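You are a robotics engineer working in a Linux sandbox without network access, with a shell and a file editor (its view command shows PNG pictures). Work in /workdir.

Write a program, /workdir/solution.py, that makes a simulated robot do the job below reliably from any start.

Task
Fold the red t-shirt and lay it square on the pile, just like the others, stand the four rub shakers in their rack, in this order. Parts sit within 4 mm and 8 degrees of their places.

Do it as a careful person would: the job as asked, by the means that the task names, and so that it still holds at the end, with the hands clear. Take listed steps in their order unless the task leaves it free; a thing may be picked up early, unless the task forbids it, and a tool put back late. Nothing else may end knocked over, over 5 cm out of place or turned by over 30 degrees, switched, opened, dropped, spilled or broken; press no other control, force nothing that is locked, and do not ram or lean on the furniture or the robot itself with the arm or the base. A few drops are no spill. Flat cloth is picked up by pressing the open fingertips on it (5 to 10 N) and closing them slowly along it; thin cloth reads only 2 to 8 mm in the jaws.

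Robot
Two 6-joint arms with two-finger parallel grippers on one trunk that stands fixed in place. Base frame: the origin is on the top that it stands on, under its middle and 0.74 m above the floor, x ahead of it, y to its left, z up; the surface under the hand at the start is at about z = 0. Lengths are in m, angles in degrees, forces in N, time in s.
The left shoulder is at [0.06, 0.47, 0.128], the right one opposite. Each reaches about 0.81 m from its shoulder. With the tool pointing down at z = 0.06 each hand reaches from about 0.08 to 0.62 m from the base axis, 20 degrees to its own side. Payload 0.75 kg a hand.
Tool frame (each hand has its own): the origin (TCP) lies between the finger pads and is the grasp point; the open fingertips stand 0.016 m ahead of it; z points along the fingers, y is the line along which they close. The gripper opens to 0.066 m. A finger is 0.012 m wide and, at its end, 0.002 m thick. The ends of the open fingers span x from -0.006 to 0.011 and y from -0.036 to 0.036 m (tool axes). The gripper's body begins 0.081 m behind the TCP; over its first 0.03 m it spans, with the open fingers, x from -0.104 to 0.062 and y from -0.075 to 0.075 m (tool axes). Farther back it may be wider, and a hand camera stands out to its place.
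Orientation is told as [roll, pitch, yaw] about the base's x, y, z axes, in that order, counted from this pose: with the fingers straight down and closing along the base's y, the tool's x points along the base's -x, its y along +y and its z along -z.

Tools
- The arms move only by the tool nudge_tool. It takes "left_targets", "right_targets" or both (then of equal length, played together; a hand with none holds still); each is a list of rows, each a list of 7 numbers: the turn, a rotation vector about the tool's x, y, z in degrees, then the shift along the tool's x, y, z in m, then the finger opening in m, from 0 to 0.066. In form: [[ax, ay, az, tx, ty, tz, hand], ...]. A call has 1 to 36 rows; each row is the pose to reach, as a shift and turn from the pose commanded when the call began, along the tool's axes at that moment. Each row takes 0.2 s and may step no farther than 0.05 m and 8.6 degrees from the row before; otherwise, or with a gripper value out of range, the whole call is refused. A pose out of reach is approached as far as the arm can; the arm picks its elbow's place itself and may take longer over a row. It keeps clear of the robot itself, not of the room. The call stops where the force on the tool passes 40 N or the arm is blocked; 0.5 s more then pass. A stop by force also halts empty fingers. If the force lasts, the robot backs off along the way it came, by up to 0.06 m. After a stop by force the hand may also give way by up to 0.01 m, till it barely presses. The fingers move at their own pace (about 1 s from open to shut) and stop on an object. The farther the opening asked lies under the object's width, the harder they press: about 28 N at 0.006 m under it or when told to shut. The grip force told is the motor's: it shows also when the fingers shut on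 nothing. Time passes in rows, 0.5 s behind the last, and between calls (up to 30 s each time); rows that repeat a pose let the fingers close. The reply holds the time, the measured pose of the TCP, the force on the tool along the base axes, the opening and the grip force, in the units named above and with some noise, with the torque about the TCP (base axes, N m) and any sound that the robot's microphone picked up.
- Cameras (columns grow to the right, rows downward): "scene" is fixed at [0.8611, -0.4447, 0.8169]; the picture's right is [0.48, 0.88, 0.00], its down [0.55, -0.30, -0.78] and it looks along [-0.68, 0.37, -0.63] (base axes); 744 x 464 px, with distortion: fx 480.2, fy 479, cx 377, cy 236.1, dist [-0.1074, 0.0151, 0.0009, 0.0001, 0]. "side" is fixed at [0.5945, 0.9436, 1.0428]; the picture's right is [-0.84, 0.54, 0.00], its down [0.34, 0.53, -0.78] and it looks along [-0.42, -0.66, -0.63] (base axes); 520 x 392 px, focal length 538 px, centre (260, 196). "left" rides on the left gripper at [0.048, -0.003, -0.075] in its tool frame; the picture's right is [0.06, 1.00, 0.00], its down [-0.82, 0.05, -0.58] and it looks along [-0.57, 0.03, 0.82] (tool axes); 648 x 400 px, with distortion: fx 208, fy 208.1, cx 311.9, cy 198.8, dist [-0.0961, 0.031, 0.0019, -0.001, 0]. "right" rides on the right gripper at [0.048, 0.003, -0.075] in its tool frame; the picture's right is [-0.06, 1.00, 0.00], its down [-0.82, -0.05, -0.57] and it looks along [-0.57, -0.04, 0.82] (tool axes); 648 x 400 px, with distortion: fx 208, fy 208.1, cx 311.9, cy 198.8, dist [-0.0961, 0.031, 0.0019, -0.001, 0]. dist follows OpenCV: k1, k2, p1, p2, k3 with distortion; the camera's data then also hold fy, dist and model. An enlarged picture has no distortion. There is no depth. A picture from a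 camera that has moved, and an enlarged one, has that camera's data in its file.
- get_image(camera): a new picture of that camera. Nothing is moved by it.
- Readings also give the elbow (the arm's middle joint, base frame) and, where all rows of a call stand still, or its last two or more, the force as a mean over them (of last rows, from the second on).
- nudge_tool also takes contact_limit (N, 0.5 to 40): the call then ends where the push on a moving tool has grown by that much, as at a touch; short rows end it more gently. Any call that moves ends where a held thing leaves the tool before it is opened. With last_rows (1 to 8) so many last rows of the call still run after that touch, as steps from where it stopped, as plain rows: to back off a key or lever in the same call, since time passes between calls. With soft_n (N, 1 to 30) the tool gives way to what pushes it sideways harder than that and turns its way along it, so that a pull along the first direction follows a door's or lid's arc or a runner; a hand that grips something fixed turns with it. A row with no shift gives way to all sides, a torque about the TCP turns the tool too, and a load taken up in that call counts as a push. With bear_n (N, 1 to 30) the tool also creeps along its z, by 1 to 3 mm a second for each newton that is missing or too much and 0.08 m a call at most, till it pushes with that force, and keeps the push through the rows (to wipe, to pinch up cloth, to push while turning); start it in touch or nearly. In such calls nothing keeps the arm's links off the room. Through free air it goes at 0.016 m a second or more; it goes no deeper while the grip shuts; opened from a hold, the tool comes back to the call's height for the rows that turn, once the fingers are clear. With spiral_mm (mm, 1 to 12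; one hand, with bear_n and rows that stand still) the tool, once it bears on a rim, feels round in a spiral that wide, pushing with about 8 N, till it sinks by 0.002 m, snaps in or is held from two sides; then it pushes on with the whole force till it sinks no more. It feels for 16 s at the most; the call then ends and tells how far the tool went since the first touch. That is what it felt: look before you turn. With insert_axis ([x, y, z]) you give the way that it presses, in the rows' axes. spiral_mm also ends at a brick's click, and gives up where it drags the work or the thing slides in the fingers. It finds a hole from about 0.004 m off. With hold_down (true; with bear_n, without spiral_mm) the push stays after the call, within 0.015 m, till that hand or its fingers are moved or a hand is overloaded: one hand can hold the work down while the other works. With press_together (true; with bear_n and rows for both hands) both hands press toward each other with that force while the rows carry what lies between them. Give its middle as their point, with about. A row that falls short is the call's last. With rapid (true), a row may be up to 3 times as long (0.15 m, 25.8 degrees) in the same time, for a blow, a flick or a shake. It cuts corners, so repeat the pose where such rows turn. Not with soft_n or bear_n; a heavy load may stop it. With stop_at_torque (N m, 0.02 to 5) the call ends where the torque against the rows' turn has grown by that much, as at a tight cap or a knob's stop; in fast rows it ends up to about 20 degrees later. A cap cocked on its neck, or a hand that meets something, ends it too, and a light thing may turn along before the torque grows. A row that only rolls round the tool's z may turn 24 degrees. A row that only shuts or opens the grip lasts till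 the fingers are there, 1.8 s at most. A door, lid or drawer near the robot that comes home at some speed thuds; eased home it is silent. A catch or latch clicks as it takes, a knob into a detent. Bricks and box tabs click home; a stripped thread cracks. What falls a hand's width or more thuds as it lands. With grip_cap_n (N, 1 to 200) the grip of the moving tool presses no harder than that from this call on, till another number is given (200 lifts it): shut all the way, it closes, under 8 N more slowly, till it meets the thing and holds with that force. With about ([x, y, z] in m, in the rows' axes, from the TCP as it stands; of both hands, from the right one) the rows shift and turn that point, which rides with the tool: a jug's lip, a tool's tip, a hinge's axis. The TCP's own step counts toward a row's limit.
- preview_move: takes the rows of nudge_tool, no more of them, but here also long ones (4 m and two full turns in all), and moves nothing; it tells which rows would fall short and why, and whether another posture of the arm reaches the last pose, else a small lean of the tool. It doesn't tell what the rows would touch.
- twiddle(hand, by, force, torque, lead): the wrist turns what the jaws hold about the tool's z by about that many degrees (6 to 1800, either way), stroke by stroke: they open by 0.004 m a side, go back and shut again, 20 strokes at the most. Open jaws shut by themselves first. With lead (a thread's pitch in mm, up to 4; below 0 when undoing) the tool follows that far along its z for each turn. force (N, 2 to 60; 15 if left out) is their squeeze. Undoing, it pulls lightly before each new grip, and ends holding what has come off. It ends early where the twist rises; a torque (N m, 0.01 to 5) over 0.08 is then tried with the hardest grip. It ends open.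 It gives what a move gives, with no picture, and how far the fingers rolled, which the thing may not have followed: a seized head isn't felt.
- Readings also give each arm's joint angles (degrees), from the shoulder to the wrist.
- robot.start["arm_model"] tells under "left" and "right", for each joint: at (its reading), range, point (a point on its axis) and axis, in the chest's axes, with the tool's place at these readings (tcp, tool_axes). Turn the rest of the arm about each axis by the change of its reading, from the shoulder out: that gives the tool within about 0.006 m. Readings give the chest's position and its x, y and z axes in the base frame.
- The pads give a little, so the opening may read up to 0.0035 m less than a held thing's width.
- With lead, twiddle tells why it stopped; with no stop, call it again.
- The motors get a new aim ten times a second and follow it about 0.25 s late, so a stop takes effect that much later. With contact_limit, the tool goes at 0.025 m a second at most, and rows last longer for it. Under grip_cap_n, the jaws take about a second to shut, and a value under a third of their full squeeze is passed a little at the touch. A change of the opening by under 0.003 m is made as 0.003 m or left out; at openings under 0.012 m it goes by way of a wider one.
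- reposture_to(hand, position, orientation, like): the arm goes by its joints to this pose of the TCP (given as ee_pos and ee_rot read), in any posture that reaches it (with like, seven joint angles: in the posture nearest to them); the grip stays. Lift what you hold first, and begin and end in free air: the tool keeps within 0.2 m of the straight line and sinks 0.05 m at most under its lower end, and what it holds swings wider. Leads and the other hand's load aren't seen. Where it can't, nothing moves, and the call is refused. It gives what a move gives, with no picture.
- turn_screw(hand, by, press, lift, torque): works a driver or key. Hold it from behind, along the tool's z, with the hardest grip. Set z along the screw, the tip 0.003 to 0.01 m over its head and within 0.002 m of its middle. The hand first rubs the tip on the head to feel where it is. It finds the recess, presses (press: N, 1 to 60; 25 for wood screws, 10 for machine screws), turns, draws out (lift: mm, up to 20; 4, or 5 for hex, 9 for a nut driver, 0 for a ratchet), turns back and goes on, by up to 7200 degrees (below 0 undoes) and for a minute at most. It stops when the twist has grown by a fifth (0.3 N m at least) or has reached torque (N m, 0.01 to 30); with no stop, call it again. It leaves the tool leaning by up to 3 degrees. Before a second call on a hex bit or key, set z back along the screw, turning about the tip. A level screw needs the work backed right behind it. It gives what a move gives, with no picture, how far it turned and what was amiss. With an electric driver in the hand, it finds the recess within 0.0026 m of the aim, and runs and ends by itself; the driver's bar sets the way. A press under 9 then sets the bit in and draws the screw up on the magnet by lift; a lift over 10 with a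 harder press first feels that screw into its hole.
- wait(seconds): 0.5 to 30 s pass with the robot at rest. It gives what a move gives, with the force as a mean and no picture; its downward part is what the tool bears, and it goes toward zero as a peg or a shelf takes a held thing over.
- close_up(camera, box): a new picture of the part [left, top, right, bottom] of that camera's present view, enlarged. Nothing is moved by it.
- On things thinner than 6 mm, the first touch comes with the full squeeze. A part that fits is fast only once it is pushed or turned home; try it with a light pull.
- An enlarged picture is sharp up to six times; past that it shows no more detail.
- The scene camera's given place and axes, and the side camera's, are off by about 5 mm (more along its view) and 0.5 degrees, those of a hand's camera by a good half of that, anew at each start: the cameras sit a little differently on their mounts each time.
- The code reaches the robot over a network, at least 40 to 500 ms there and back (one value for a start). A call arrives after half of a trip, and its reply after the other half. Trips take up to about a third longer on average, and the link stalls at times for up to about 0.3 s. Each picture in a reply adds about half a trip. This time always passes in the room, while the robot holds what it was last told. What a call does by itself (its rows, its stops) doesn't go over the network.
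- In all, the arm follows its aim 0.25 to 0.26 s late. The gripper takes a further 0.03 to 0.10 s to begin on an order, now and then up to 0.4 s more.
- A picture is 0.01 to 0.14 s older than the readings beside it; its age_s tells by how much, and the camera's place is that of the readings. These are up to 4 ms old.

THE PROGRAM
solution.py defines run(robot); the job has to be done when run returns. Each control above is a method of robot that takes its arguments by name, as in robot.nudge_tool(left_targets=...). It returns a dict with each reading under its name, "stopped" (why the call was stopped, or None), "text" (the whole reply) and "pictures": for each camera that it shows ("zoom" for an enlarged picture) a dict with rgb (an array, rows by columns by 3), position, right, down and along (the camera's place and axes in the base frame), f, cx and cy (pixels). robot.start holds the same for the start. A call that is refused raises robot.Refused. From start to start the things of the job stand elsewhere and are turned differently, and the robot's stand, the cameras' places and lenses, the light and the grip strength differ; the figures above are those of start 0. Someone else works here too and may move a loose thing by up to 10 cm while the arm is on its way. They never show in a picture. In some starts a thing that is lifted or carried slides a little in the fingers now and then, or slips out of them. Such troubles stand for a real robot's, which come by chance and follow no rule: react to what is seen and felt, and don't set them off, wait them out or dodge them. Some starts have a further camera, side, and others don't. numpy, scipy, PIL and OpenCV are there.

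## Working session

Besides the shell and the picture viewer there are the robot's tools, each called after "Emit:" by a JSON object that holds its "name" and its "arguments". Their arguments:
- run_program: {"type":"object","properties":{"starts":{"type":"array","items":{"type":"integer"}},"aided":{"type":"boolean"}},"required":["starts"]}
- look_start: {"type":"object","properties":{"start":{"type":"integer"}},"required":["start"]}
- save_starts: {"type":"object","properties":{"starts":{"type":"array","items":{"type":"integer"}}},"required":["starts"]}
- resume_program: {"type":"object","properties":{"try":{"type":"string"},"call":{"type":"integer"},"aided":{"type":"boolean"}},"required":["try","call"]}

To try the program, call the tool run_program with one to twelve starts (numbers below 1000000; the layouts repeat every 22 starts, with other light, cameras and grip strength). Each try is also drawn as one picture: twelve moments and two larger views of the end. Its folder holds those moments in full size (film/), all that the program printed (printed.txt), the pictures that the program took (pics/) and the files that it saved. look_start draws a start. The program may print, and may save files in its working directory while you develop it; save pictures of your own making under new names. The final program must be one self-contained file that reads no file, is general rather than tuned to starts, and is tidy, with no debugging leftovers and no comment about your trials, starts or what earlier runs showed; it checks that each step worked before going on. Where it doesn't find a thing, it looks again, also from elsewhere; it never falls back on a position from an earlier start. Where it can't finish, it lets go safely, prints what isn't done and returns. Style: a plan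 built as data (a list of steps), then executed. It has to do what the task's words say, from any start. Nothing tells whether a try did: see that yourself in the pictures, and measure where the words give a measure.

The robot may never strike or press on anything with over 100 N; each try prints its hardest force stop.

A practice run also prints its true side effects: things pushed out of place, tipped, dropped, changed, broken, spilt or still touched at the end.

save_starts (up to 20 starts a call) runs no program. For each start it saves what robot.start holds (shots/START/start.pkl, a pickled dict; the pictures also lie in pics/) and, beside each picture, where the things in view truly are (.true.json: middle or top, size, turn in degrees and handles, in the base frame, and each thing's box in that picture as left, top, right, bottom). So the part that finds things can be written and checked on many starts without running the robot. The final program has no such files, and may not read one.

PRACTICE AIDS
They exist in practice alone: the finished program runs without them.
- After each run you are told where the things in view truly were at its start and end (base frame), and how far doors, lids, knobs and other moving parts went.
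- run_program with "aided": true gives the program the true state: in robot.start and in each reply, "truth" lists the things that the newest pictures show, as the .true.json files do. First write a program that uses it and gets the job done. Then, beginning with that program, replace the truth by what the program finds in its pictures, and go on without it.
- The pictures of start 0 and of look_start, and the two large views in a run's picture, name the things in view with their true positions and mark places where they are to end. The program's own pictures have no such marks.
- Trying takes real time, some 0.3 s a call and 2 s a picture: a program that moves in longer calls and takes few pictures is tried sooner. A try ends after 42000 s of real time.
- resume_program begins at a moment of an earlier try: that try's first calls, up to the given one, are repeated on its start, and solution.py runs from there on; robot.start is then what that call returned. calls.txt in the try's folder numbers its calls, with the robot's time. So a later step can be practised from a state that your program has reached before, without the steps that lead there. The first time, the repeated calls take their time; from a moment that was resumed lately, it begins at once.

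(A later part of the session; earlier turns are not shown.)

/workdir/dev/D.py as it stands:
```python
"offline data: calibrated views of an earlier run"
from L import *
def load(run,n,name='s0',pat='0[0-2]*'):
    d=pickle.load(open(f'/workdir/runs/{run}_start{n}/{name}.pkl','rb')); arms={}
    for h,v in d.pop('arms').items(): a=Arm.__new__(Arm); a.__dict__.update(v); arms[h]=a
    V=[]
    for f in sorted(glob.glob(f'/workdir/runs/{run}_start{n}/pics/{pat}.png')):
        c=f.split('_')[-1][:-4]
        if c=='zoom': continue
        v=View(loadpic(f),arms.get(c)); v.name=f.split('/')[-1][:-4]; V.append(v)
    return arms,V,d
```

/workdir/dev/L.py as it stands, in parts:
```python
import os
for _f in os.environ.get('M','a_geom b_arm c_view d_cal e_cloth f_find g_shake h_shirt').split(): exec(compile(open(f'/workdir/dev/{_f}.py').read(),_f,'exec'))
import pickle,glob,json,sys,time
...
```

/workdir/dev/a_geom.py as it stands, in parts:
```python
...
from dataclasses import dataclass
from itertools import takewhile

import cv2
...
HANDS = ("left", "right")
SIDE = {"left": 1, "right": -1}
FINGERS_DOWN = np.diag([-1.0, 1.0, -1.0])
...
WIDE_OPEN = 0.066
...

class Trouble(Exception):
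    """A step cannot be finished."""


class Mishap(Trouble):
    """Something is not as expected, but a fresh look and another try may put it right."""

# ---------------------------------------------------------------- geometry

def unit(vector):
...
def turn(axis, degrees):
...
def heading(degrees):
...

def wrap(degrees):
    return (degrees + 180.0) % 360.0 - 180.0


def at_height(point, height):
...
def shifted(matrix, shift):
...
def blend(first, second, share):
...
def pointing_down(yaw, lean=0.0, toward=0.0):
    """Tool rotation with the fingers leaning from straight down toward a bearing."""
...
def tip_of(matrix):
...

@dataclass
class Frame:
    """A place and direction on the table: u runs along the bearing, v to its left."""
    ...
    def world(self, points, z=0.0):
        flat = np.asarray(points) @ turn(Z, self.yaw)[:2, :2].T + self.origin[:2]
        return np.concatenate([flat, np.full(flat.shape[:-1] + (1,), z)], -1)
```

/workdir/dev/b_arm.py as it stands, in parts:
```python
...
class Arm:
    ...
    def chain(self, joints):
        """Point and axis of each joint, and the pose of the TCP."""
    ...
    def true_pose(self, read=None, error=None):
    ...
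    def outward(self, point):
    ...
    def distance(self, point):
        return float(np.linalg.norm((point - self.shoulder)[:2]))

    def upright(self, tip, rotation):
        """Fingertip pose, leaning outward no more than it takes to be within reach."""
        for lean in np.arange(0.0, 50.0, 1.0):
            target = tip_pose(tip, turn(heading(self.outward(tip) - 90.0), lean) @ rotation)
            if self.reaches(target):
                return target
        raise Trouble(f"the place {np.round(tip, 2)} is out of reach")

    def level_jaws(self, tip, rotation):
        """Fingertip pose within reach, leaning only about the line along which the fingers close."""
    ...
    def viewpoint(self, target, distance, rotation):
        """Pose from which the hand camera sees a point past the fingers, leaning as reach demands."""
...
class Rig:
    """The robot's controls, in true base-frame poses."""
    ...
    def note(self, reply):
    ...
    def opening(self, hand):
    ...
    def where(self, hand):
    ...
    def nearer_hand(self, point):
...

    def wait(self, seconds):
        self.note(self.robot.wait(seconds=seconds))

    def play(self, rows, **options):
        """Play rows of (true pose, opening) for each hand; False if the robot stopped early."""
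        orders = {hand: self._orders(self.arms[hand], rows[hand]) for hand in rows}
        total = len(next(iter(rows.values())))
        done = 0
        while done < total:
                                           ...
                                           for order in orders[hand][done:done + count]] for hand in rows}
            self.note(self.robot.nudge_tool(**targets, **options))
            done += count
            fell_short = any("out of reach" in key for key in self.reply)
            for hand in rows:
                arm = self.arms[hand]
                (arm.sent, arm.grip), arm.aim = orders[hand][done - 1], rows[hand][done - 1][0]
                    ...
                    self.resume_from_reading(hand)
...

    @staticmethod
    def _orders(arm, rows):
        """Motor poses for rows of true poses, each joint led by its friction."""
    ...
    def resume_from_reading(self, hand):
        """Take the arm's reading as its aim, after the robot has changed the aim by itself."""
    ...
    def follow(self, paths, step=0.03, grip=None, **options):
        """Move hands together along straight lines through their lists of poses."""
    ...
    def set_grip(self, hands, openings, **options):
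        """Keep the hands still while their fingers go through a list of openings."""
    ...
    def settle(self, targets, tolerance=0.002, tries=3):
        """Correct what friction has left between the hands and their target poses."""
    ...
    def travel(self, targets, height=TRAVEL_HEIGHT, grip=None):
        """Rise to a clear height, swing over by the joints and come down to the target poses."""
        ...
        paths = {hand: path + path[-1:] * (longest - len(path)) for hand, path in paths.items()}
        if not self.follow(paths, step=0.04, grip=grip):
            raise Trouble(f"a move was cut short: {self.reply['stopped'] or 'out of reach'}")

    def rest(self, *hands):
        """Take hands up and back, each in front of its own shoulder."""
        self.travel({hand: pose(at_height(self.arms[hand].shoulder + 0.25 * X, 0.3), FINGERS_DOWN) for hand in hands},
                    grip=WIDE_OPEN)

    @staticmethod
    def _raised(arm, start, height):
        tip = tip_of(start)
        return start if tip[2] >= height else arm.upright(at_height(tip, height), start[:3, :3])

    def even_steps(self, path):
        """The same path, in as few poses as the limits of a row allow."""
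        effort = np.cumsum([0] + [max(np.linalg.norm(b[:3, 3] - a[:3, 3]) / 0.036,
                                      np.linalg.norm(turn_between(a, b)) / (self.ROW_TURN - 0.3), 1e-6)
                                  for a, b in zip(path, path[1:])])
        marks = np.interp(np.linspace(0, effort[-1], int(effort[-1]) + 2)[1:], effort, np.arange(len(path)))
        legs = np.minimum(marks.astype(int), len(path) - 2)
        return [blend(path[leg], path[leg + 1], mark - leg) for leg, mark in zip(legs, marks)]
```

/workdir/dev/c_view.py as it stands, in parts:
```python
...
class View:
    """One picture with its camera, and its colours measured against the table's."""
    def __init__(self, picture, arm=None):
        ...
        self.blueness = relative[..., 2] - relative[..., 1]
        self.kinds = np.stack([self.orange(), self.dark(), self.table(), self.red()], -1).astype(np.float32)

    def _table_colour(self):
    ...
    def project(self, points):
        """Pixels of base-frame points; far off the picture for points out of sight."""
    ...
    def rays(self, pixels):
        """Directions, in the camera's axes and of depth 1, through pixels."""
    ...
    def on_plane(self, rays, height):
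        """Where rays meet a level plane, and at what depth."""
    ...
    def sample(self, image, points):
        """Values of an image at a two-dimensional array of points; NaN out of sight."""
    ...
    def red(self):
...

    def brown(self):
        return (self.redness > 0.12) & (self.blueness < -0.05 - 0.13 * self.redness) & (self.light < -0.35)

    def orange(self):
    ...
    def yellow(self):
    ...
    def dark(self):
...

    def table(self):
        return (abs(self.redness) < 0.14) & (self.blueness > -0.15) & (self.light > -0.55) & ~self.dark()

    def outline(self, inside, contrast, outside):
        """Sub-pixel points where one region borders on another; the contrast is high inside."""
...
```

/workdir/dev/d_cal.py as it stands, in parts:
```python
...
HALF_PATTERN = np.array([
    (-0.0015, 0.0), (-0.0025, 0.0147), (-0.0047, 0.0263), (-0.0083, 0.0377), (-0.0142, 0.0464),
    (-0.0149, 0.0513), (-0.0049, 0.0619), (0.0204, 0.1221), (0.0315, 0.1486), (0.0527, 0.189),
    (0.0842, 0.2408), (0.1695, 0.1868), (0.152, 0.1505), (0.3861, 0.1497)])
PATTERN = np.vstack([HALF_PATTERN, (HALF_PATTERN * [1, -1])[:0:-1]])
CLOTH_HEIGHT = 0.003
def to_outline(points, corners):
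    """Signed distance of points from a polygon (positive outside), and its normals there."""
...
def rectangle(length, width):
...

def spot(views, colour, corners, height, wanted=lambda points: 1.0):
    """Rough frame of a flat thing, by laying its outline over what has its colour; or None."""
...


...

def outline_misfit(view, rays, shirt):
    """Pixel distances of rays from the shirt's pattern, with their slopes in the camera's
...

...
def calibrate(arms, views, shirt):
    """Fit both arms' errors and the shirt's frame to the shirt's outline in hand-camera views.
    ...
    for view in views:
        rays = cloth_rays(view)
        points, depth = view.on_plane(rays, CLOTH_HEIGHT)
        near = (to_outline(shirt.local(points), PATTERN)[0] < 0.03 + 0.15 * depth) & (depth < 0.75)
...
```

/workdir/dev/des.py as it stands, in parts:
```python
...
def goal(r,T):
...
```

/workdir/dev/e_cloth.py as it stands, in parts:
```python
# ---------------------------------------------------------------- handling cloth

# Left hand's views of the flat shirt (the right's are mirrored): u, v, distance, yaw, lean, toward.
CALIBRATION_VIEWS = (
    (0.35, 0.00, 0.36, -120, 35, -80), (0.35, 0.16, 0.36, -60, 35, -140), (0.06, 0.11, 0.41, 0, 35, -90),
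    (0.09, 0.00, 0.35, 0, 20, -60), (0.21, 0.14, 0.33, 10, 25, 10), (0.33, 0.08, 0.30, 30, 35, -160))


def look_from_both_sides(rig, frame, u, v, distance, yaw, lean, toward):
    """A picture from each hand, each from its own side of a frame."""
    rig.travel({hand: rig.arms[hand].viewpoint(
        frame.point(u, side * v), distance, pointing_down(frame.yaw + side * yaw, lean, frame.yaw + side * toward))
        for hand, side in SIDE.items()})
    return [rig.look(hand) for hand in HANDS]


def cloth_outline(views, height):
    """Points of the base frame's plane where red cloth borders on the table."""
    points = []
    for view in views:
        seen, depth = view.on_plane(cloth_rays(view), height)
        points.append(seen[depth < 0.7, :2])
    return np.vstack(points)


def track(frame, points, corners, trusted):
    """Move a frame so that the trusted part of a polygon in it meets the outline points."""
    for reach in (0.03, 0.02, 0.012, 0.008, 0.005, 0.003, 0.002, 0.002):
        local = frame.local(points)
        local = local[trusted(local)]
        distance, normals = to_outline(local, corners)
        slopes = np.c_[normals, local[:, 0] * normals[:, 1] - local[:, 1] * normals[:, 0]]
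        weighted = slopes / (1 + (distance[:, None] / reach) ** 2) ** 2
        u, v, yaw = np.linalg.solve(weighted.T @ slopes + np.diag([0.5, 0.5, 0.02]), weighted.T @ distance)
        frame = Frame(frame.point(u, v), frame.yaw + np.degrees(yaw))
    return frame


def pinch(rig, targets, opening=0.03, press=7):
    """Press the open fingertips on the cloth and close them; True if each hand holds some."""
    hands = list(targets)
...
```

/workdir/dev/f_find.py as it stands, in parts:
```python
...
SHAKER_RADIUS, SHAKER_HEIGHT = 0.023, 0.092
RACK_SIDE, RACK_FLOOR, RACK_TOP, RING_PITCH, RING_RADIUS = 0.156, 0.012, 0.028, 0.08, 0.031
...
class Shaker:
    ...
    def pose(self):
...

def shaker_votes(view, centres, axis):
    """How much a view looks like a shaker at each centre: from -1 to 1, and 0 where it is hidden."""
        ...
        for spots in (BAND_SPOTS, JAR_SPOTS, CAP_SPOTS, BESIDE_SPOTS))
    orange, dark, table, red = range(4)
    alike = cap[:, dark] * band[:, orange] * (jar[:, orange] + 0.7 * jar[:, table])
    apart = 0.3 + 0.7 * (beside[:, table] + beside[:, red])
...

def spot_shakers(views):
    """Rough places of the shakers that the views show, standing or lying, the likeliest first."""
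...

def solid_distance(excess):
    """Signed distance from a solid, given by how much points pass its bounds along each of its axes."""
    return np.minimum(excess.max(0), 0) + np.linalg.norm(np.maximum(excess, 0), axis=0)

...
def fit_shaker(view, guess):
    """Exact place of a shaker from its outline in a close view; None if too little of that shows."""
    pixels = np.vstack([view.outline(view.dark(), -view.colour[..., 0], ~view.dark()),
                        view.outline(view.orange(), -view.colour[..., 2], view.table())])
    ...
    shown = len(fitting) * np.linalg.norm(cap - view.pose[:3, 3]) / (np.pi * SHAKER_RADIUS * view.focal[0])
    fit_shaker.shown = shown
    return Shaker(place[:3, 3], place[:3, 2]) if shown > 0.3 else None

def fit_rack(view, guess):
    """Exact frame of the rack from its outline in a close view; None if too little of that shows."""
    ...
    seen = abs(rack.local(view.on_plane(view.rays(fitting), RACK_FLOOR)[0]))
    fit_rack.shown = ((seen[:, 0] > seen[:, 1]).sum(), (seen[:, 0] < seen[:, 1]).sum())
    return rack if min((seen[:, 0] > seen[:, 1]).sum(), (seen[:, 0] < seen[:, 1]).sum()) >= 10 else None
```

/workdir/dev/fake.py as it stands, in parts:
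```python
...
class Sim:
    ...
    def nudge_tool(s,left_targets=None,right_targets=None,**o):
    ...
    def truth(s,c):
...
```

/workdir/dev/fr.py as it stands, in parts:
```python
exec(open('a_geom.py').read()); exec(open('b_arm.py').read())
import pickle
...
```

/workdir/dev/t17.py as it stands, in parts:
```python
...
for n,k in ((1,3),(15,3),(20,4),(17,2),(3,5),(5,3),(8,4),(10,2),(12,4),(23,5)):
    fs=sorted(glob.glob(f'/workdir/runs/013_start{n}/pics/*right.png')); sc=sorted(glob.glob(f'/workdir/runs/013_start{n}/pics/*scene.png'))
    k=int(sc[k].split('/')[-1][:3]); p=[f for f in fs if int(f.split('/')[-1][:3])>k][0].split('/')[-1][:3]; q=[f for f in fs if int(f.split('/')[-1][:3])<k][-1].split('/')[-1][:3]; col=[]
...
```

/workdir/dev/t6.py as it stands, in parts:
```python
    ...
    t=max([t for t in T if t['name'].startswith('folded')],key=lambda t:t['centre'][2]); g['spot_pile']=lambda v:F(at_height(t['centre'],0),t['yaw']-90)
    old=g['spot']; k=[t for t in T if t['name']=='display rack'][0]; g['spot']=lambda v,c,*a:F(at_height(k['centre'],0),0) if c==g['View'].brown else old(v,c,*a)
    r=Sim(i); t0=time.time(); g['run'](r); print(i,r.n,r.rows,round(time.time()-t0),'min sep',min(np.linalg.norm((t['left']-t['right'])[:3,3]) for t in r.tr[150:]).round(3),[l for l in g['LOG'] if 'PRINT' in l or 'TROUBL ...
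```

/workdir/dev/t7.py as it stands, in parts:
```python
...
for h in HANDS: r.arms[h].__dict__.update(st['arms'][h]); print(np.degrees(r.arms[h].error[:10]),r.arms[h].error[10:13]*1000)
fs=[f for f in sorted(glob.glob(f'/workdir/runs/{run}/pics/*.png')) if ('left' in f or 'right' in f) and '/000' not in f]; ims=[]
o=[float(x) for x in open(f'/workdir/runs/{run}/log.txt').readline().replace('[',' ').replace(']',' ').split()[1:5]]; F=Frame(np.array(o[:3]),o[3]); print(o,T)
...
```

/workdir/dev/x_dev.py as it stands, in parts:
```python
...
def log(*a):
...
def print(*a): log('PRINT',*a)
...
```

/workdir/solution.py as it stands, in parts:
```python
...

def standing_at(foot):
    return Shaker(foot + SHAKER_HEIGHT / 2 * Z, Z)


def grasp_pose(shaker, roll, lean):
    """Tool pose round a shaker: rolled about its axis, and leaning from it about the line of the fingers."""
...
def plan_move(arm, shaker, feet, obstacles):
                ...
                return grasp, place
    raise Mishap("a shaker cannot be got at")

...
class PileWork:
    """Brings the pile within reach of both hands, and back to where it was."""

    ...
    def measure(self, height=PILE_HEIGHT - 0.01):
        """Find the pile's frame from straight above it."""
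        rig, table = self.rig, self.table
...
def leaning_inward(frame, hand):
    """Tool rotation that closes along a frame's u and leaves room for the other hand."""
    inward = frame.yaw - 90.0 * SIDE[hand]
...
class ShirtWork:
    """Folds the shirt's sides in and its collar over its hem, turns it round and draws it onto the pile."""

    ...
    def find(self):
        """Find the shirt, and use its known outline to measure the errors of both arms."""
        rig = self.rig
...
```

```bash
cd /workdir; cat runs/014_start29/log.txt | cut -c1-200 | tail -12; echo; head -32 runs/013_start17/log.txt | cut -c1-200; grep -h -E "carried" runs/013_start*/log.txt | awk '{print $3,$4,$5,$6,$7}' | tr '\n' ';' | cut -c1-2500
```

```text
 folded [184, 38, 4.1] [-91, 94] [91, 84, -90, -88]
 pile [391, 309, -6.5]
 pile [415, 46, -0.2]
true pile ([0.415, 0.044, 0.051], 1.0)
 pinch [('l', 0.0, [1, 1, 3]), ('r', 0.0035, [1, 2, 1])] 187.1
  stop stopped in row 3 (left hand): the held thing left the tool; the commanded pose is now the measured one [] [[273, 112, 72], [283, -7, 72]]
true {'name': 'red t-shirt', 'centre': [0.213, 0.029, 0.013], 'corners': [[0.12, -0.064, 0.014], [0.302, -0.051, 0.009], [0.293, 0.109, 0.004], [0.11, 0.116, 0.012]], 'top_z': 0.041, 'own_corners': [[
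 pile [422, 216, -4.8]
 pile [425, 330, -11.5]
 pile [385, 332, -10.2]
 pile [388, 309, -8.1]
back [391, 309, -6.5] [388, 309, -8.1]

cal [ 0.089 -0.058  0.   ] 0.856 [0.987 0.999] 19.1
survey [([112.0, 210.0], np.True_, 1.4), ([202.0, 336.0], np.True_, 1.4), ([220.0, -354.0], np.True_, 0.9), ([106.0, -312.0], np.True_, 0.4)] [348.0, -396.0, 0.0] 0.0 [404.0, 292.0, 0.0] 3.0 31.0
 rack ([2.9, -2.5, 1.4], 0.2) [62, 50]
 rack ([1.0, 1.5, 2.7], -0.3) [119, 71]
 fit [-2.2, -7.7, 0.1] 0.8 True
carried right 0.042 ([-9.9, 4.4, -55.7], 15) 50.9
  stop stopped in row 3 (right hand): the force on the tool changed by as much as was asked; the commanded pose now lies on the row's line, as far along as t [] [[391.9, -436.9, 117.4]]
 lower [0.2, 0.3, 12.3] stopped in row 3 (right hand):
 insert False [-0.2, 5.6, 32.7]
carried right 0.042 ([-26.3, 9.8, -45.6], 42) 72.8
  stop stopped in row 3 (right hand): the force on the tool changed by as much as was asked; the commanded pose now lies on the row's line, as far along as t [] [[421.3, -549.6, 102.9]]
 lower [1.3, 0.4, 43.9] stopped in row 3 (right hand):
 fit None 0.29 True
PRINT a shaker does not stand where it was put; looking again
survey [([106.0, 210.0], np.True_, 1.6), ([202.0, 342.0], np.True_, 1.4), ([220.0, -354.0], np.True_, 1.0), ([358.0, -534.0], np.False_, 0.5)] [412.0, -548.0, 0.0] 21.0 [404.0, 292.0, 0.0] 3.0 90.3
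 rack ([4.6, -7.4, 1.1], 22.9) [31, 56]
 rack ([0.3, 0.5, 1.3], 22.6) [49, 45]
 fit [2.4, 1.7, 0.2] 0.83 True
carried right 0.045 ([7.4, 1.0, -18.1], 0) 109.0
 lower [1.5, 1.2, -0.2] None
 lower [1.7, -1.0, 3.2] None
 insert True [1.7, -1.0, -0.8]
 fit [0.9, -1.7, -1.2] 0.76 True
PRINT a shaker cannot be got at; looking again
survey [([106.0, 210.0], np.True_, 1.4), ([202.0, 336.0], np.True_, 1.3), ([358.0, -540.0], np.False_, 0.4)] [420.0, -548.0, 0.0] 27.0 [404.0, 292.0, 0.0] 3.0 133.4
PRINT a shaker cannot be got at; looking again
survey [([106.0, 210.0], np.True_, 3.6), ([202.0, 336.0], np.True_, 2.6), ([352.0, -534.0], np.False_, 0.5)] [412.0, -540.0, 0.0] 27.0 [404.0, 292.0, 0.0] 3.0 169.9
PRINT a shaker cannot be got at; looking again
survey [([106.0, 210.0], np.True_, 1.6), ([202.0, 342.0], np.True_, 1.4), ([364.0, -522.0], np.False_, 0.4)] [420.0, -548.0, 0.0] 27.0 [404.0, 292.0, 0.0] 3.0 189.1
PRINT a shaker cannot be got at; looking again
survey [([106.0, 210.0], np.True_, 1.6), ([208.0, 336.0], np.True_, 1.3), ([364.0, -522.0], np.False_, 0.5)] [412.0, -548.0, 0.0] 27.0 [404.0, 292.0, 0.0] 3.0 206.7
PRINT a shaker cannot be got at; looking again
0.045 ([0.7, -3.6, -20.1], 1);0.045 ([1.5, -2.4, -20.9], 1);0.045 ([3.4, -3.5, -18.2], 0);0.045 ([1.9, -2.8, -22.1], 0);0.045 ([4.2, -0.7, -19.6], 0);0.045 ([4.1, -2.1, -15.8], 3);0.045 ([4.7, -2.3, -16.4], 0);0.045 ([1.6, -3.3, -18.2], 2);0.045 ([1.0, -2.0, -19.4], 1);0.045 ([0.8, -2.5, -19.0], 3);0.045 ([1.9, -0.6, -19.5], 0);0.045 ([-0.1, -2.2, -17.9], 0);0.045 ([1.4, -0.3, -20.5], 1);0.045 ([-1.2, -2.7, -19.3], 1);0.045 ([6.7, -1.1, -20.2], 0);0.045 ([6.1, -1.7, -20.3], 1);0.042 ([-9.9, 4.4, -55.7], 15);0.042 ([-26.3, 9.8, -45.6], 42);0.045 ([7.4, 1.0, -18.1], 0);0.045 ([-2.6, 3.1, -20.6], 0);0.045 ([-3.1, 2.2, -21.5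], 0);0.045 ([-6.6, 4.4, -19.6], 1);0.045 ([-5.5, 1.6, -17.6], 2);0.045 ([-7.5, 0.5, -11.1], 0);0.045 ([2.1, -2.3, -21.6], 1);0.045 ([1.1, -2.7, -23.1], 1);0.044 ([1.5, -0.7, -20.9], 1);0.045 ([-0.6, -3.9, -21.3], 2);0.045 ([0.3, 0.2, -22.9], 0);0.045 ([1.3, -2.2, -17.0], 2);0.044 ([6.6, -2.3, -19.9], 0);0.045 ([5.1, -1.8, -20.7], 1);0.045 ([5.8, 1.2, -20.3], 1);0.045 ([3.7, -2.8, -20.6], 0);0.045 ([5.2, 0.3, -19.7], 0);0.045 ([4.2, -2.5, -21.5], 1);0.045 ([1.1, -1.6, -20.9], 0);0.045 ([0.7, -1.6, -24.7], 1);0.045 ([3.6, -0.2, -19.9], 1);0.045 ([1.4, -1.9, -20.1], 2);0.045 ([2.3, 1.8, -20.0], 0);0.045 ([1.2, -1.0, -20.3], 2);0.045 ([-6.4, -3.1, -18.7], 0);0.045 ([-6.8, -1.9, -19.3], 0);0.045 ([2.2, -6.9, -18.3], 1);0.045 ([-6.3, -3.3, -15.7], 1);0.044 ([2.3, -7.2, -28.0], 3);0.045 ([-4.2, -0.1, -14.4], 2);
```

```bash
cd /workdir; ls runs/013_start17/pics | grep png | tr '\n' ' ' | cut -c1-1200; sed -n 45,85p runs/013_start17/calls.txt | cut -c1-150
```

```text
000_left.png 000_right.png 000_scene.png 000_side.png 003_left.png 004_right.png 006_left.png 007_right.png 010_left.png 011_right.png 013_left.png 014_right.png 016_left.png 017_right.png 020_left.png 021_right.png 023_left.png 025_right.png 027_left.png 028_right.png 030_left.png 031_right.png 034_left.png 035_right.png 036_scene.png 037_side.png 039_right.png 042_right.png 044_right.png 051_right.png 052_scene.png 058_right.png 059_scene.png 063_right.png 068_left.png 069_right.png 072_left.png 073_right.png 075_left.png 076_right.png 078_left.png 079_right.png 080_scene.png 081_side.png 083_right.png 086_right.png 088_right.png 094_right.png 095_scene.png 104_right.png 110_left.png 111_right.png 114_left.png 115_right.png 117_left.png 118_right.png 120_left.png 121_right.png 122_scene.png 123_side.png 129_left.png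 130_right.png 132_left.png 133_right.png 135_left.png 136_right.png 138_left.png 139_right.png 140_scene.png 141_side.png 143_left.png 144_right.png 147_left.png 148_right.png 151_left.png 152_right.png 155_left.png 156_right.png 157_scene.png 158_side.png 164_left.png 165_right.png 167_left.png 168_right.png 170_left.png 171_right.png 173_left.png 174_right.png 175_s
45 52.5 s nudge_tool
46 69.8 s nudge_tool
47 70.8 s nudge_tool
48 72.8 s nudge_tool
49 72.9 s get_image
50 73.0 s get_image
51 74.4 s nudge_tool
52 75.5 s nudge_tool
53 76.9 s nudge_tool
54 77.0 s get_image
55 77.8 s nudge_tool
56 79.6 s nudge_tool
57 83.0 s nudge_tool
58 83.1 s get_image
59 83.2 s get_image
60 86.8 s nudge_tool
61 86.8 s get_image
62 87.0 s get_image
63 88.4 s nudge_tool
64 88.5 s get_image
65 88.6 s get_image
66 90.3 s nudge_tool
67 90.3 s get_image
68 90.5 s get_image
69 90.6 s get_image
70 90.7 s get_image
71 95.1 s nudge_tool
72 95.2 s get_image
73 96.5 s nudge_tool
74 96.5 s get_image
75 99.8 s nudge_tool
76 99.8 s get_image
77 101.9 s nudge_tool
78 103.6 s nudge_tool
79 109.0 s nudge_tool
80 109.0 s get_image
81 109.1 s get_image
82 111.1 s nudge_tool
83 111.9 s nudge_tool
84 112.6 s nudge_tool
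85 113.6 s nudge_tool
```

```bash
cd /workdir; python3 dev/cs.py 3 0.9 013:17:044_r,051_r,094_r,058_r,059_s,088_r
```

```text
(no output)
```

View /tmp/a.png

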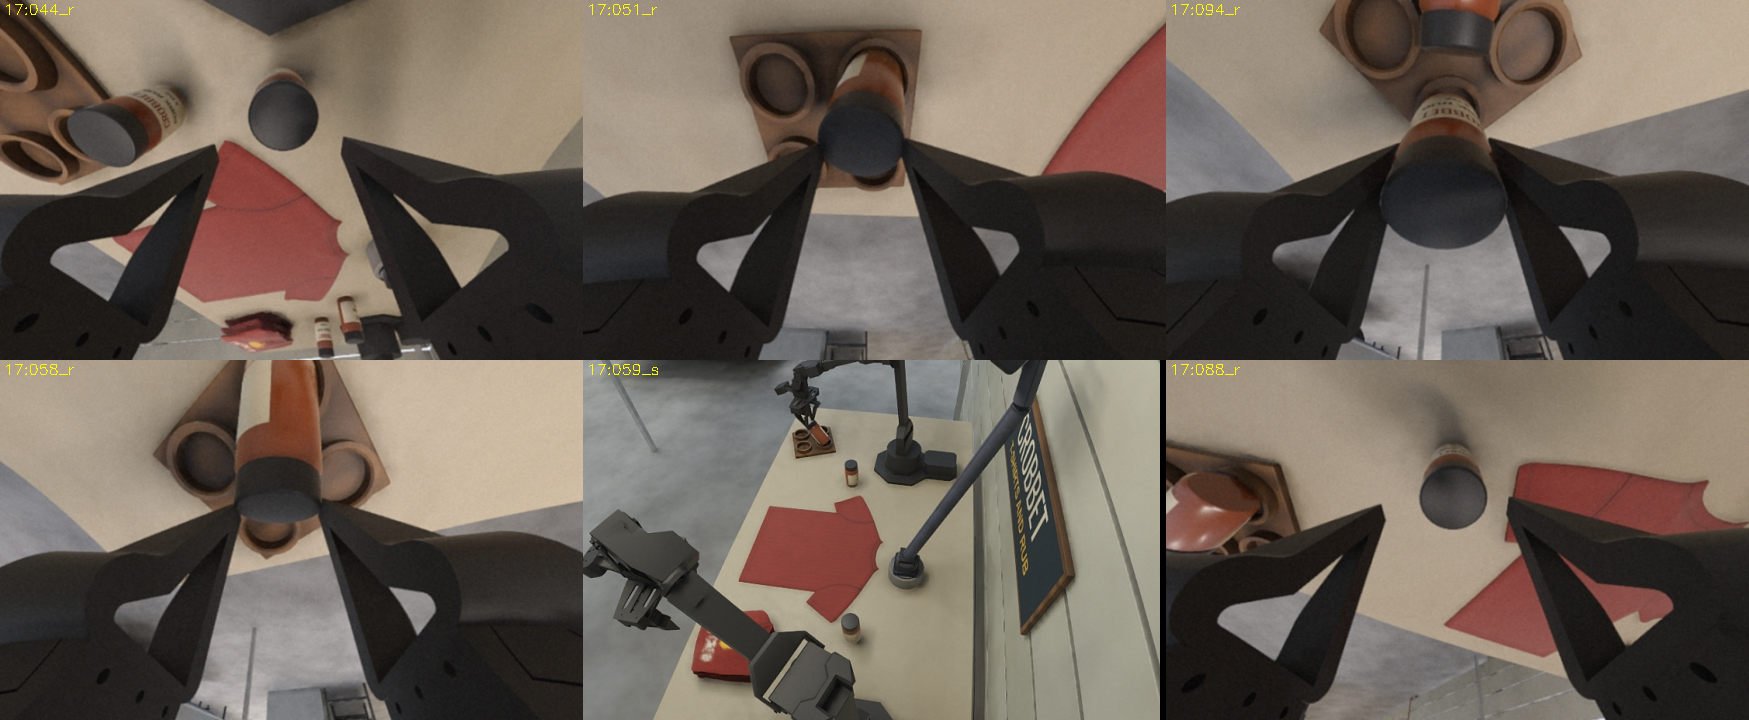

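```bash
cd /workdir/dev; mkdir -p old; cp [a-h]_*.py old/
python3 - <<'E'
import re
def sub(f,a,b):
    s=open(f).read(); assert s.count(a)==1,(f,a,s.count(a)); open(f,'w').write(s.replace(a,b))
sub('c_view.py','''        self.kinds = np.stack([self.orange(), self.dark(), self.table(), self.red()], -1).astype(np.float32)
''','''        self.warmth = np.exp(self.light) * (np.exp(self.redness) - 0.75 * np.exp(self.blueness))
        self.kinds = np.stack([self.orange(), self.black(), self.table(), self.red()], -1).astype(np.float32)
''')
sub('c_view.py','''    def table(self):
''','''    def black(self):
        """Dark by its own colour, unlike wood in deep shade."""
        return self.dark() & (self.warmth < 0.09)

    def table(self):
''')
sub('f_find.py','''view.outline(view.dark(), -view.colour[..., 0], ~view.dark())''','''view.outline(view.black(), -160 * view.warmth, ~view.black())''')
sub('f_find.py','''    orange, dark, table, red = range(4)
    alike = cap[:, dark]''','''    orange, black, table, red = range(4)
    alike = cap[:, black]''')
sub('f_find.py','''

def solid_distance(excess):''','''

def silhouette(view, shaker):
    """Mask of the pixels that a shaker covers, short of its rim."""
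    rims = np.array([[*(0.9 * SHAKER_RADIUS * heading(angle))[:2], end * SHAKER_HEIGHT / 2, 1.0]
                     for angle in range(0, 360, 15) for end in (-1, 1)])
    hull = cv2.convexHull(view.project((rims @ shaker.pose.T)[:, :3]).astype(np.int32))
    return cv2.fillConvexPoly(np.zeros(view.light.shape, np.uint8), hull, 1) > 0


def solid_distance(excess):''')
E
cat > t19.py <<'E'
# in-hand pictures of run 013: black mask in silhouette, rack fit from the hold
from D import *
import re
ims=[]
for n in (1,15,17,20,3,5,9,12):
    d=f'/workdir/runs/013_start{n}'
    if not os.path.exists(d): continue
    files=sorted(glob.glob(d+'/pics/*.png')); names=[f.split('/')[-1][:-4] for f in files]
    held=[a for a,b in zip(names,names[1:]+['']) if b.endswith('scene') and not a.endswith(('scene','side'))]
    held=[a for a in held if not(names[names.index(a)-1].endswith('left') and a.endswith('right') and int(a[:3])-int(names[names.index(a)-1][:3])<3) and int(a[:3])>0]
    car=[l for l in open(d+'/log.txt') if l.startswith('carried')]; k=[t for t in truth(n) if t['name']=='display rack'][0]
    for a,l in list(zip(held,car))[:6]:
        arms,(v,),_=load('013',n,pat=a); P=v.arm.true_pose(v.told@np.linalg.inv(v.arm.mount))
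        sh=Shaker(P[:3,3]-.02*Z,Z); m=silhouette(v,sh); off=np.array(eval(l[l.index('(['):l.index('],')+1][1:]))
        r=fit_rack(v,Frame(at_height(k['centre'],.002),0)) if np.linalg.norm(P[:2,3]-k['centre'][:2])<.08 else 0
        print(n,a,'black',(v.black()&m).sum(),m.sum(),'rack',r and ((r.origin[:2]-k['centre'][:2])*1e3+off[:2]).round(1),r and (round(r.origin[2]*1e3,1),round(r.yaw,1)),r!=0 and [int(x) for x in fit_rack.shown],off)
        im=v.rgb[...,::-1].copy(); im[v.black()&m]=(255,100,0); cv2.drawContours(im,cv2.findContours(m.astype(np.uint8),0,1)[0],-1,(0,255,0),1); ims.append(cv2.resize(im[:330,150:480],(190,190)))
while len(ims)%10: ims.append(ims[0]*0)
cv2.imwrite('/tmp/a.png',np.vstack([np.hstack(ims[i:i+10]) for i in range(0,len(ims),10)]))
E
ls ../runs | grep 013 | tr '\n' ' '; python3 -W ignore t19.py
```

```text
013_start1 013_start10 013_start12 013_start15 013_start17 013_start20 013_start23 013_start3 013_start5 013_start8 1 056_right black 11577 15287 rack [-2.1 -2. ] (np.float64(3.9), -1.1) [18, 86] [  0.7  -3.6 -20.1]
1 078_right black 11481 15311 rack [-2.9 -2.7] (np.float64(3.5), -1.0) [36, 29] [  1.5  -2.4 -20.9]
15 053_right black 12164 15488 rack [-2.3  0.4] (np.float64(3.3), -0.4) [15, 70] [  6.7  -1.1 -20.2]
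15 075_right black 12130 15470 rack [-5.3 -1.7] (np.float64(2.9), -0.5) [38, 26] [  6.1  -1.7 -20.3]
17 051_right black 7478 15081 rack None None [0, 0] [ -9.9   4.4 -55.7]
17 058_right black 7636 15186 rack 0 0 False [-26.3   9.8 -45.6]
17 094_right black 11313 15148 rack 0 0 False [  7.4   1.  -18.1]
20 071_right black 15246 15633 rack [0.8 0.3] (np.float64(4.6), -0.6) [88, 98] [ -2.6   3.1 -20.6]
20 093_right black 12407 15807 rack [-3.4  0.5] (np.float64(1.9), -0.7) [43, 32] [ -3.1   2.2 -21.5]
20 111_left black 9504 14592 rack 0 0 False [ -6.6   4.4 -19.6]
20 131_right black 12824 15860 rack None None [7, 48] [ -5.5   1.6 -17.6]
20 171_right black 13359 15799 rack None None [6, 2] [ -7.5   0.5 -11.1]
3 050_right black 13551 13658 rack [ 2. -1.] (np.float64(5.5), -0.2) [87, 102] [  6.6  -2.3 -19.9]
3 075_right black 10970 14519 rack [-3.1  0.7] (np.float64(2.4), -0.2) [47, 34] [  5.1  -1.8 -20.7]
3 095_left black 10367 14317 rack 0 0 False [  5.8   1.2 -20.3]
3 117_right black 11668 14490 rack None None [3, 42] [  3.7  -2.8 -20.6]
3 138_left black 10125 14276 rack 0 0 False [  5.2   0.3 -19.7]
3 159_right black 11537 14589 rack [-4.8 -0.8] (np.float64(2.3), 0.1) [11, 11] [  4.2  -2.5 -21.5]
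5 052_right black 12642 15934 rack [-2.2 -0.5] (np.float64(3.2), -1.4) [11, 66] [  1.1  -1.6 -20.9]
5 074_right black 12321 15956 rack [-3.9 -3.5] (np.float64(2.9), -1.4) [37, 21] [  0.7  -1.6 -24.7]
5 092_left black 9491 14423 rack 0 0 False [  3.6  -0.2 -19.9]
5 112_right black 12306 15872 rack None None [5, 49] [  1.4  -1.9 -20.1]
5 132_left black 10040 14496 rack 0 0 False [  2.3   1.8 -20. ]
5 151_right black 12351 15895 rack None None [8, 10] [  1.2  -1.  -20.3]
12 052_right black 11298 12542 rack [ 0.6 -0.3] (np.float64(3.9), -0.4) [72, 112] [  1.   -2.  -19.4]
12 079_right black 10611 13754 rack [-2.9 -1.5] (np.float64(2.1), -0.3) [45, 35] [  0.8  -2.5 -19. ]
12 099_left black 10285 15030 rack 0 0 False [  1.9  -0.6 -19.5]
12 119_right black 10670 13763 rack None None [3, 55] [ -0.1  -2.2 -17.9]
12 140_left black 10344 14944 rack 0 0 False [  1.4  -0.3 -20.5]
12 162_right black 10967 13757 rack None None [5, 31] [ -1.2  -2.7 -19.3]
```

View /tmp/a.png

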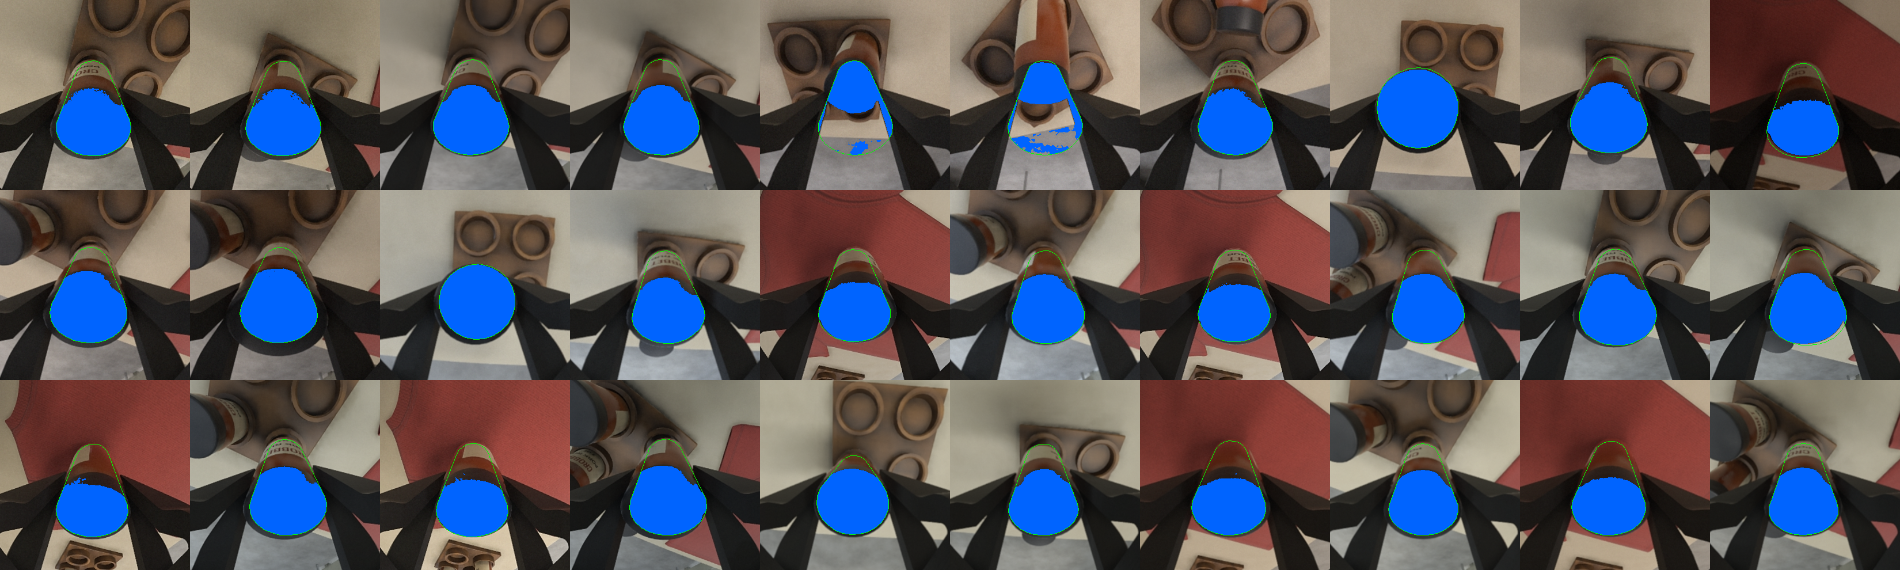

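```bash
cd /workdir/dev
python3 - <<'E'
import re
def sub(f,a,b):
    s=open(f).read(); assert s.count(a)==1,(f,a,s.count(a)); open(f,'w').write(s.replace(a,b))
def cut(f,a,b,new=''):
    s=open(f).read(); i=s.index(a); j=s.index(b,i) if b else len(s); open(f,'w').write(s[:i]+new+s[j:])
# geometry
cut('a_geom.py','class Trouble','# ------','''class Mishap(Exception):
    """Something is not as expected; a fresh look and another try may put it right."""


''')
sub('a_geom.py','from itertools import takewhile\n','from functools import partial\nfrom typing import Callable\n')
sub('a_geom.py','''def wrap(degrees):''','''def gap(first, second):
    """Distance of two points as seen from above."""
    return float(np.linalg.norm(first[:2] - second[:2]))


def wrap(degrees):''')
sub('a_geom.py','''        return np.concatenate([flat, np.full(flat.shape[:-1] + (1,), z)], -1)
''','''        return np.concatenate([flat, np.full(flat.shape[:-1] + (1,), z)], -1)

    def toward(self, other, share):
        return Frame(self.origin + share * (other.origin - self.origin), self.yaw + share * (other.yaw - self.yaw))

    def is_near(self, other, distance, degrees):
        return gap(self.origin, other.origin) < distance and abs(wrap(self.yaw - other.yaw)) < degrees
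''')
s=open('b_arm.py').read().replace('raise Trouble','raise Mishap'); open('b_arm.py','w').write(s)
sub('b_arm.py','return float(np.linalg.norm((point - self.shoulder)[:2]))','return gap(point, self.shoulder)')
sub('b_arm.py','''            self.note(self.robot.nudge_tool(**targets, **options))
''','''            try:
                self.note(self.robot.nudge_tool(**targets, **options))
            except self.robot.Refused as refusal:
                raise Mishap(f"a move was refused: {refusal}") from refusal
''')
cut('b_arm.py','    def wait(self, seconds):','    def play(')
sub('b_arm.py','''        if not self.follow(paths, step=0.04, grip=grip):
            raise Mishap(f"a move was cut short: {self.reply['stopped'] or 'out of reach'}")
''','''        if not self.follow(paths, step=0.04, grip=grip) and any(
                np.linalg.norm((self.where(hand) - target)[:3, 3]) > 0.02 for hand, target in targets.items()):
            raise Mishap(f"a move was cut short: {self.reply['stopped'] or 'out of reach'}")
''')
cut('b_arm.py','    def rest(self','    @staticmethod\n    def _raised','''    def rest(self, *hands):
        """Take hands up and back, each in front of its own shoulder."""
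        places = {hand: pose(at_height(self.arms[hand].shoulder + 0.25 * X, 0.3), FINGERS_DOWN) for hand in hands}
        away = {hand: place for hand, place in places.items() if not np.allclose(self.arms[hand].aim, place)}
        if away:
            self.travel(away, grip=WIDE_OPEN)

    def make_room_for(self, hand):
        self.rest(*(other for other in HANDS if other != hand))

    def let_go(self):
        """Set down whatever a hand still holds, open both and take them away."""
        for hand, arm in self.arms.items():
            if arm.grip == 0 and self.opening(hand) > 0.02:
                here = self.where(hand)
                self.follow({hand: [shifted(here, (0.02 - here[2, 3]) * Z)]}, step=0.004, contact_limit=7)
            if arm.grip == 0:
                self.resume_from_reading(hand)
                self.set_grip([hand], [WIDE_OPEN])
        self.rest(*HANDS)

''')
sub('c_view.py','''    def brown(self):''','''    def cloth(self):
        return self.red() | self.yellow()

    def brown(self):''')
# calibration / spotting
cut('d_cal.py','def spot(views','def outline_misfit','''def spot(views, colour, corners, height, wanted=lambda points: 1.0, yaw=0.0):
    """Rough frame of a flat thing, by laying its outline over what has its colour; or None."""
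    cell = 0.008
    xs, ys = np.arange(-0.1, 0.7, cell), np.arange(-0.7, 0.7, cell)
    grid = np.stack(np.meshgrid(xs, ys, [height], indexing="ij"), -1)[:, :, 0]
    weights = np.array([0.4 if view.arm else 1.0 for view in views])
    votes = sum(np.nan_to_num(view.sample(1.0 * colour(view) - view.table(), grid)) * weight
                for view, weight in zip(views, weights / min(weights.sum(), 1)))
    votes = (np.clip(votes, -1, 1) * wanted(grid)).astype(np.float32)
    span = np.arange(-40, 41) * cell
    around = np.stack(np.meshgrid(span, span, indexing="ij"), -1)
    middle = (corners.min(0) + corners.max(0)) / 2
    best = (0.0, None)
    for angle in yaw + np.arange(-45.0, 46.0, 3.0):
        distance = to_outline(Frame(np.zeros(3), angle).local(around).reshape(-1, 2) + middle, corners)[0]
        stencil = np.where(distance < 0, 1.0, np.where(distance < 0.04, -1.0, 0.0)).reshape(around.shape[:2])
        match = cv2.filter2D(votes, -1, stencil.astype(np.float32), borderType=cv2.BORDER_CONSTANT)
        row, column = np.unravel_index(match.argmax(), match.shape)
        if match[row, column] / abs(stencil).sum() > best[0]:
            origin = Frame(grid[row, column], angle).point(*-middle)
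            best = (match[row, column] / abs(stencil).sum(), Frame(origin, angle))
    return best[1] if best[0] > 0.3 else None


def cloth_rays(view, seeds):
    """Rays through the points where the piece of cloth that covers some seed points borders on the table."""
    cloth = cv2.morphologyEx(view.cloth().astype(np.uint8), cv2.MORPH_OPEN, np.ones((3, 3)))
    pieces = [contour for contour in cv2.findContours(cloth, cv2.RETR_EXTERNAL, cv2.CHAIN_APPROX_SIMPLE)[0]
              if any(cv2.pointPolygonTest(contour, pixel, False) > 0 for pixel in view.project(seeds).tolist())]
    piece = cv2.drawContours(np.zeros_like(cloth), pieces, -1, 1, cv2.FILLED)
    return view.rays(view.outline(piece, view.colour[..., 0] - view.colour[..., 1], view.table()))


''')
sub('d_cal.py','''        rays = cloth_rays(view)
''','''        rays = cloth_rays(view, shirt.world(PATTERN * 0.7 + [0.05, 0]))
''')
# cloth handling
open('e_cloth.py','w').write('''# ---------------------------------------------------------------- handling cloth

def look_from_both_sides(rig, frame, u, v, distance, yaw, lean, toward):
    """A picture from each hand, each from its own side of a frame; the right one's place is mirrored."""
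    rig.travel({hand: rig.arms[hand].viewpoint(
        frame.point(u, side * v), distance, pointing_down(frame.yaw + side * yaw, lean, frame.yaw + side * toward))
        for hand, side in SIDE.items()}, grip=WIDE_OPEN)
    return [rig.look(hand) for hand in HANDS]


def cloth_outline(views, middle, height):
    """Points of a level plane where the piece of cloth round a frame's origin borders on the table."""
    points = []
    for view in views:
        seen, depth = view.on_plane(cloth_rays(view, middle.world(rectangle(0.09, 0.09), height)), height)
        points.append(seen[depth < 0.7, :2])
    if sum(map(len, points)) < 60:
        raise Mishap("the cloth is not where it was")
    return np.vstack(points)


def track(frame, points, corners, trusted):
    """Move a frame so that the trusted part of a polygon in it meets the outline points."""
    for reach in (0.03, 0.02, 0.012, 0.008, 0.005, 0.003, 0.002, 0.002):
        local = frame.local(points)
        local = local[trusted(local)]
        distance, normals = to_outline(local, corners)
        slopes = np.c_[normals, local[:, 0] * normals[:, 1] - local[:, 1] * normals[:, 0]]
        weighted = slopes / (1 + (distance[:, None] / reach) ** 2) ** 2
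        u, v, yaw = np.linalg.solve(weighted.T @ slopes + np.diag([0.5, 0.5, 0.02]), weighted.T @ distance)
        frame = Frame(frame.point(u, v), frame.yaw + np.degrees(yaw))
    return frame


def edge(points, axis, near, band, reach=0.05):
    """Where an outline that runs across an axis lies on it, within a band of the other axis."""
    chosen = (abs(points[:, axis] - near) < reach) & (points[:, 1 - axis] > band[0]) & (points[:, 1 - axis] < band[1])
    return float(np.median(points[chosen, axis])) if chosen.sum() > 2 else near


def flame_in(views, frame, height):
    """Where in a frame the flame of a shirt's print shows; None if it doesn't."""
    grid = np.stack(np.meshgrid(*[np.arange(-0.1, 0.1, 0.003)] * 2), -1)
    seen = sum(np.nan_to_num(view.sample(view.yellow(), frame.world(grid, height))) for view in views) > 0.5
    return grid[seen].mean(0) if seen.sum() > 30 else None


def approach_cloth(rig, targets, opening):
    """Bring hands over cloth, and make sure that nobody has moved any of it meanwhile."""
    before = rig.look("scene")
    rig.travel(targets, grip=opening)
    after = rig.look("scene")
    changed = (before.red() & after.table()) | (before.table() & after.red())
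    if cv2.erode(changed.astype(np.uint8), np.ones((3, 3))).sum() > 0.03 * before.red().sum() + 20:
        raise Mishap("the shirt or the pile has been moved")


def holds_cloth(rig, hand):
    return rig.opening(hand) > 0.0008


def pinch(rig, targets, opening, inward):
    """Press the open fingertips on the cloth and close them. A hand that gets none tries again farther in."""
    for _ in range(3):
        hands = list(targets)
        above = {hand: shifted(target, 0.012 * Z) for hand, target in targets.items()}
        approach_cloth(rig, above, opening)
        rig.settle(above)
        rig.follow({hand: [target] for hand, target in targets.items()}, step=0.006)
        bearing_down = dict(bear_n=7, insert_axis=(-targets[hands[0]][2, :3]).tolist())
        rig.set_grip(hands, [opening] * 4, **bearing_down)
        rig.set_grip(hands, [opening * 0.66, opening * 0.33, 0], **bearing_down)
        rig.follow({hand: [shifted(rig.where(hand), 0.018 * Z)] for hand in hands}, step=0.01)
        targets = {hand: shifted(targets[hand], 0.007 * unit(inward[hand]))
                   for hand in hands if not holds_cloth(rig, hand)}
        if not targets:
            return
        opening += 0.005
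    raise Mishap("the fingers get no hold of the cloth")


def carry_cloth(rig, paths, onward):
    """Take pinched cloth along paths and let go. If a hand loses it, it is laid back where it came from."""
    paths = {hand: [rig.where(hand), *path] for hand, path in paths.items()}
    rig.follow({hand: path[1:] for hand, path in paths.items()}, step=0.018)
    hand, path = next(iter(paths.items()))
    reached = int(np.argmin([np.linalg.norm((rig.where(hand) - place)[:3, 3]) for place in path]))
    if reached == len(path) - 1 and all(holds_cloth(rig, hand) for hand in paths):
        release_cloth(rig, {hand: path[-1] for hand, path in paths.items()}, onward)
        return
    rig.follow({hand: path[max(reached - 1, 0)::-1] for hand, path in paths.items()}, step=0.018)
    release_cloth(rig, {hand: path[0] for hand, path in paths.items()}, -onward)
    raise Mishap("the cloth has slipped from the fingers")


def release_cloth(rig, places, onward):
    """Open the fingers and draw them off the cloth."""
    rig.set_grip(list(places), [0.03])
    rig.follow({hand: [rig.arms[hand].upright(tip_of(place) + 0.015 * onward + rise * Z, place[:3, :3])
                       for rise in (0.0, 0.06)] for hand, place in places.items()}, step=0.02)


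def steer(rig, frames, height, press):
    """Press the open fingertips on the middle of a flat thing and slide it through a list of frames."""
    hand = rig.nearer_hand((frames[0].origin + frames[-1].origin) / 2)
    arm = rig.arms[hand]
    spins = [frame.yaw - arm.outward(frame.origin) for frame in frames]
    offset = (max(spins) + min(spins)) / 2
    path = [arm.upright(frame.point(0, 0, height), pointing_down(frame.yaw - offset)) for frame in frames]
    rig.make_room_for(hand)
    approach_cloth(rig, {hand: shifted(path[0], 0.03 * Z)}, WIDE_OPEN)
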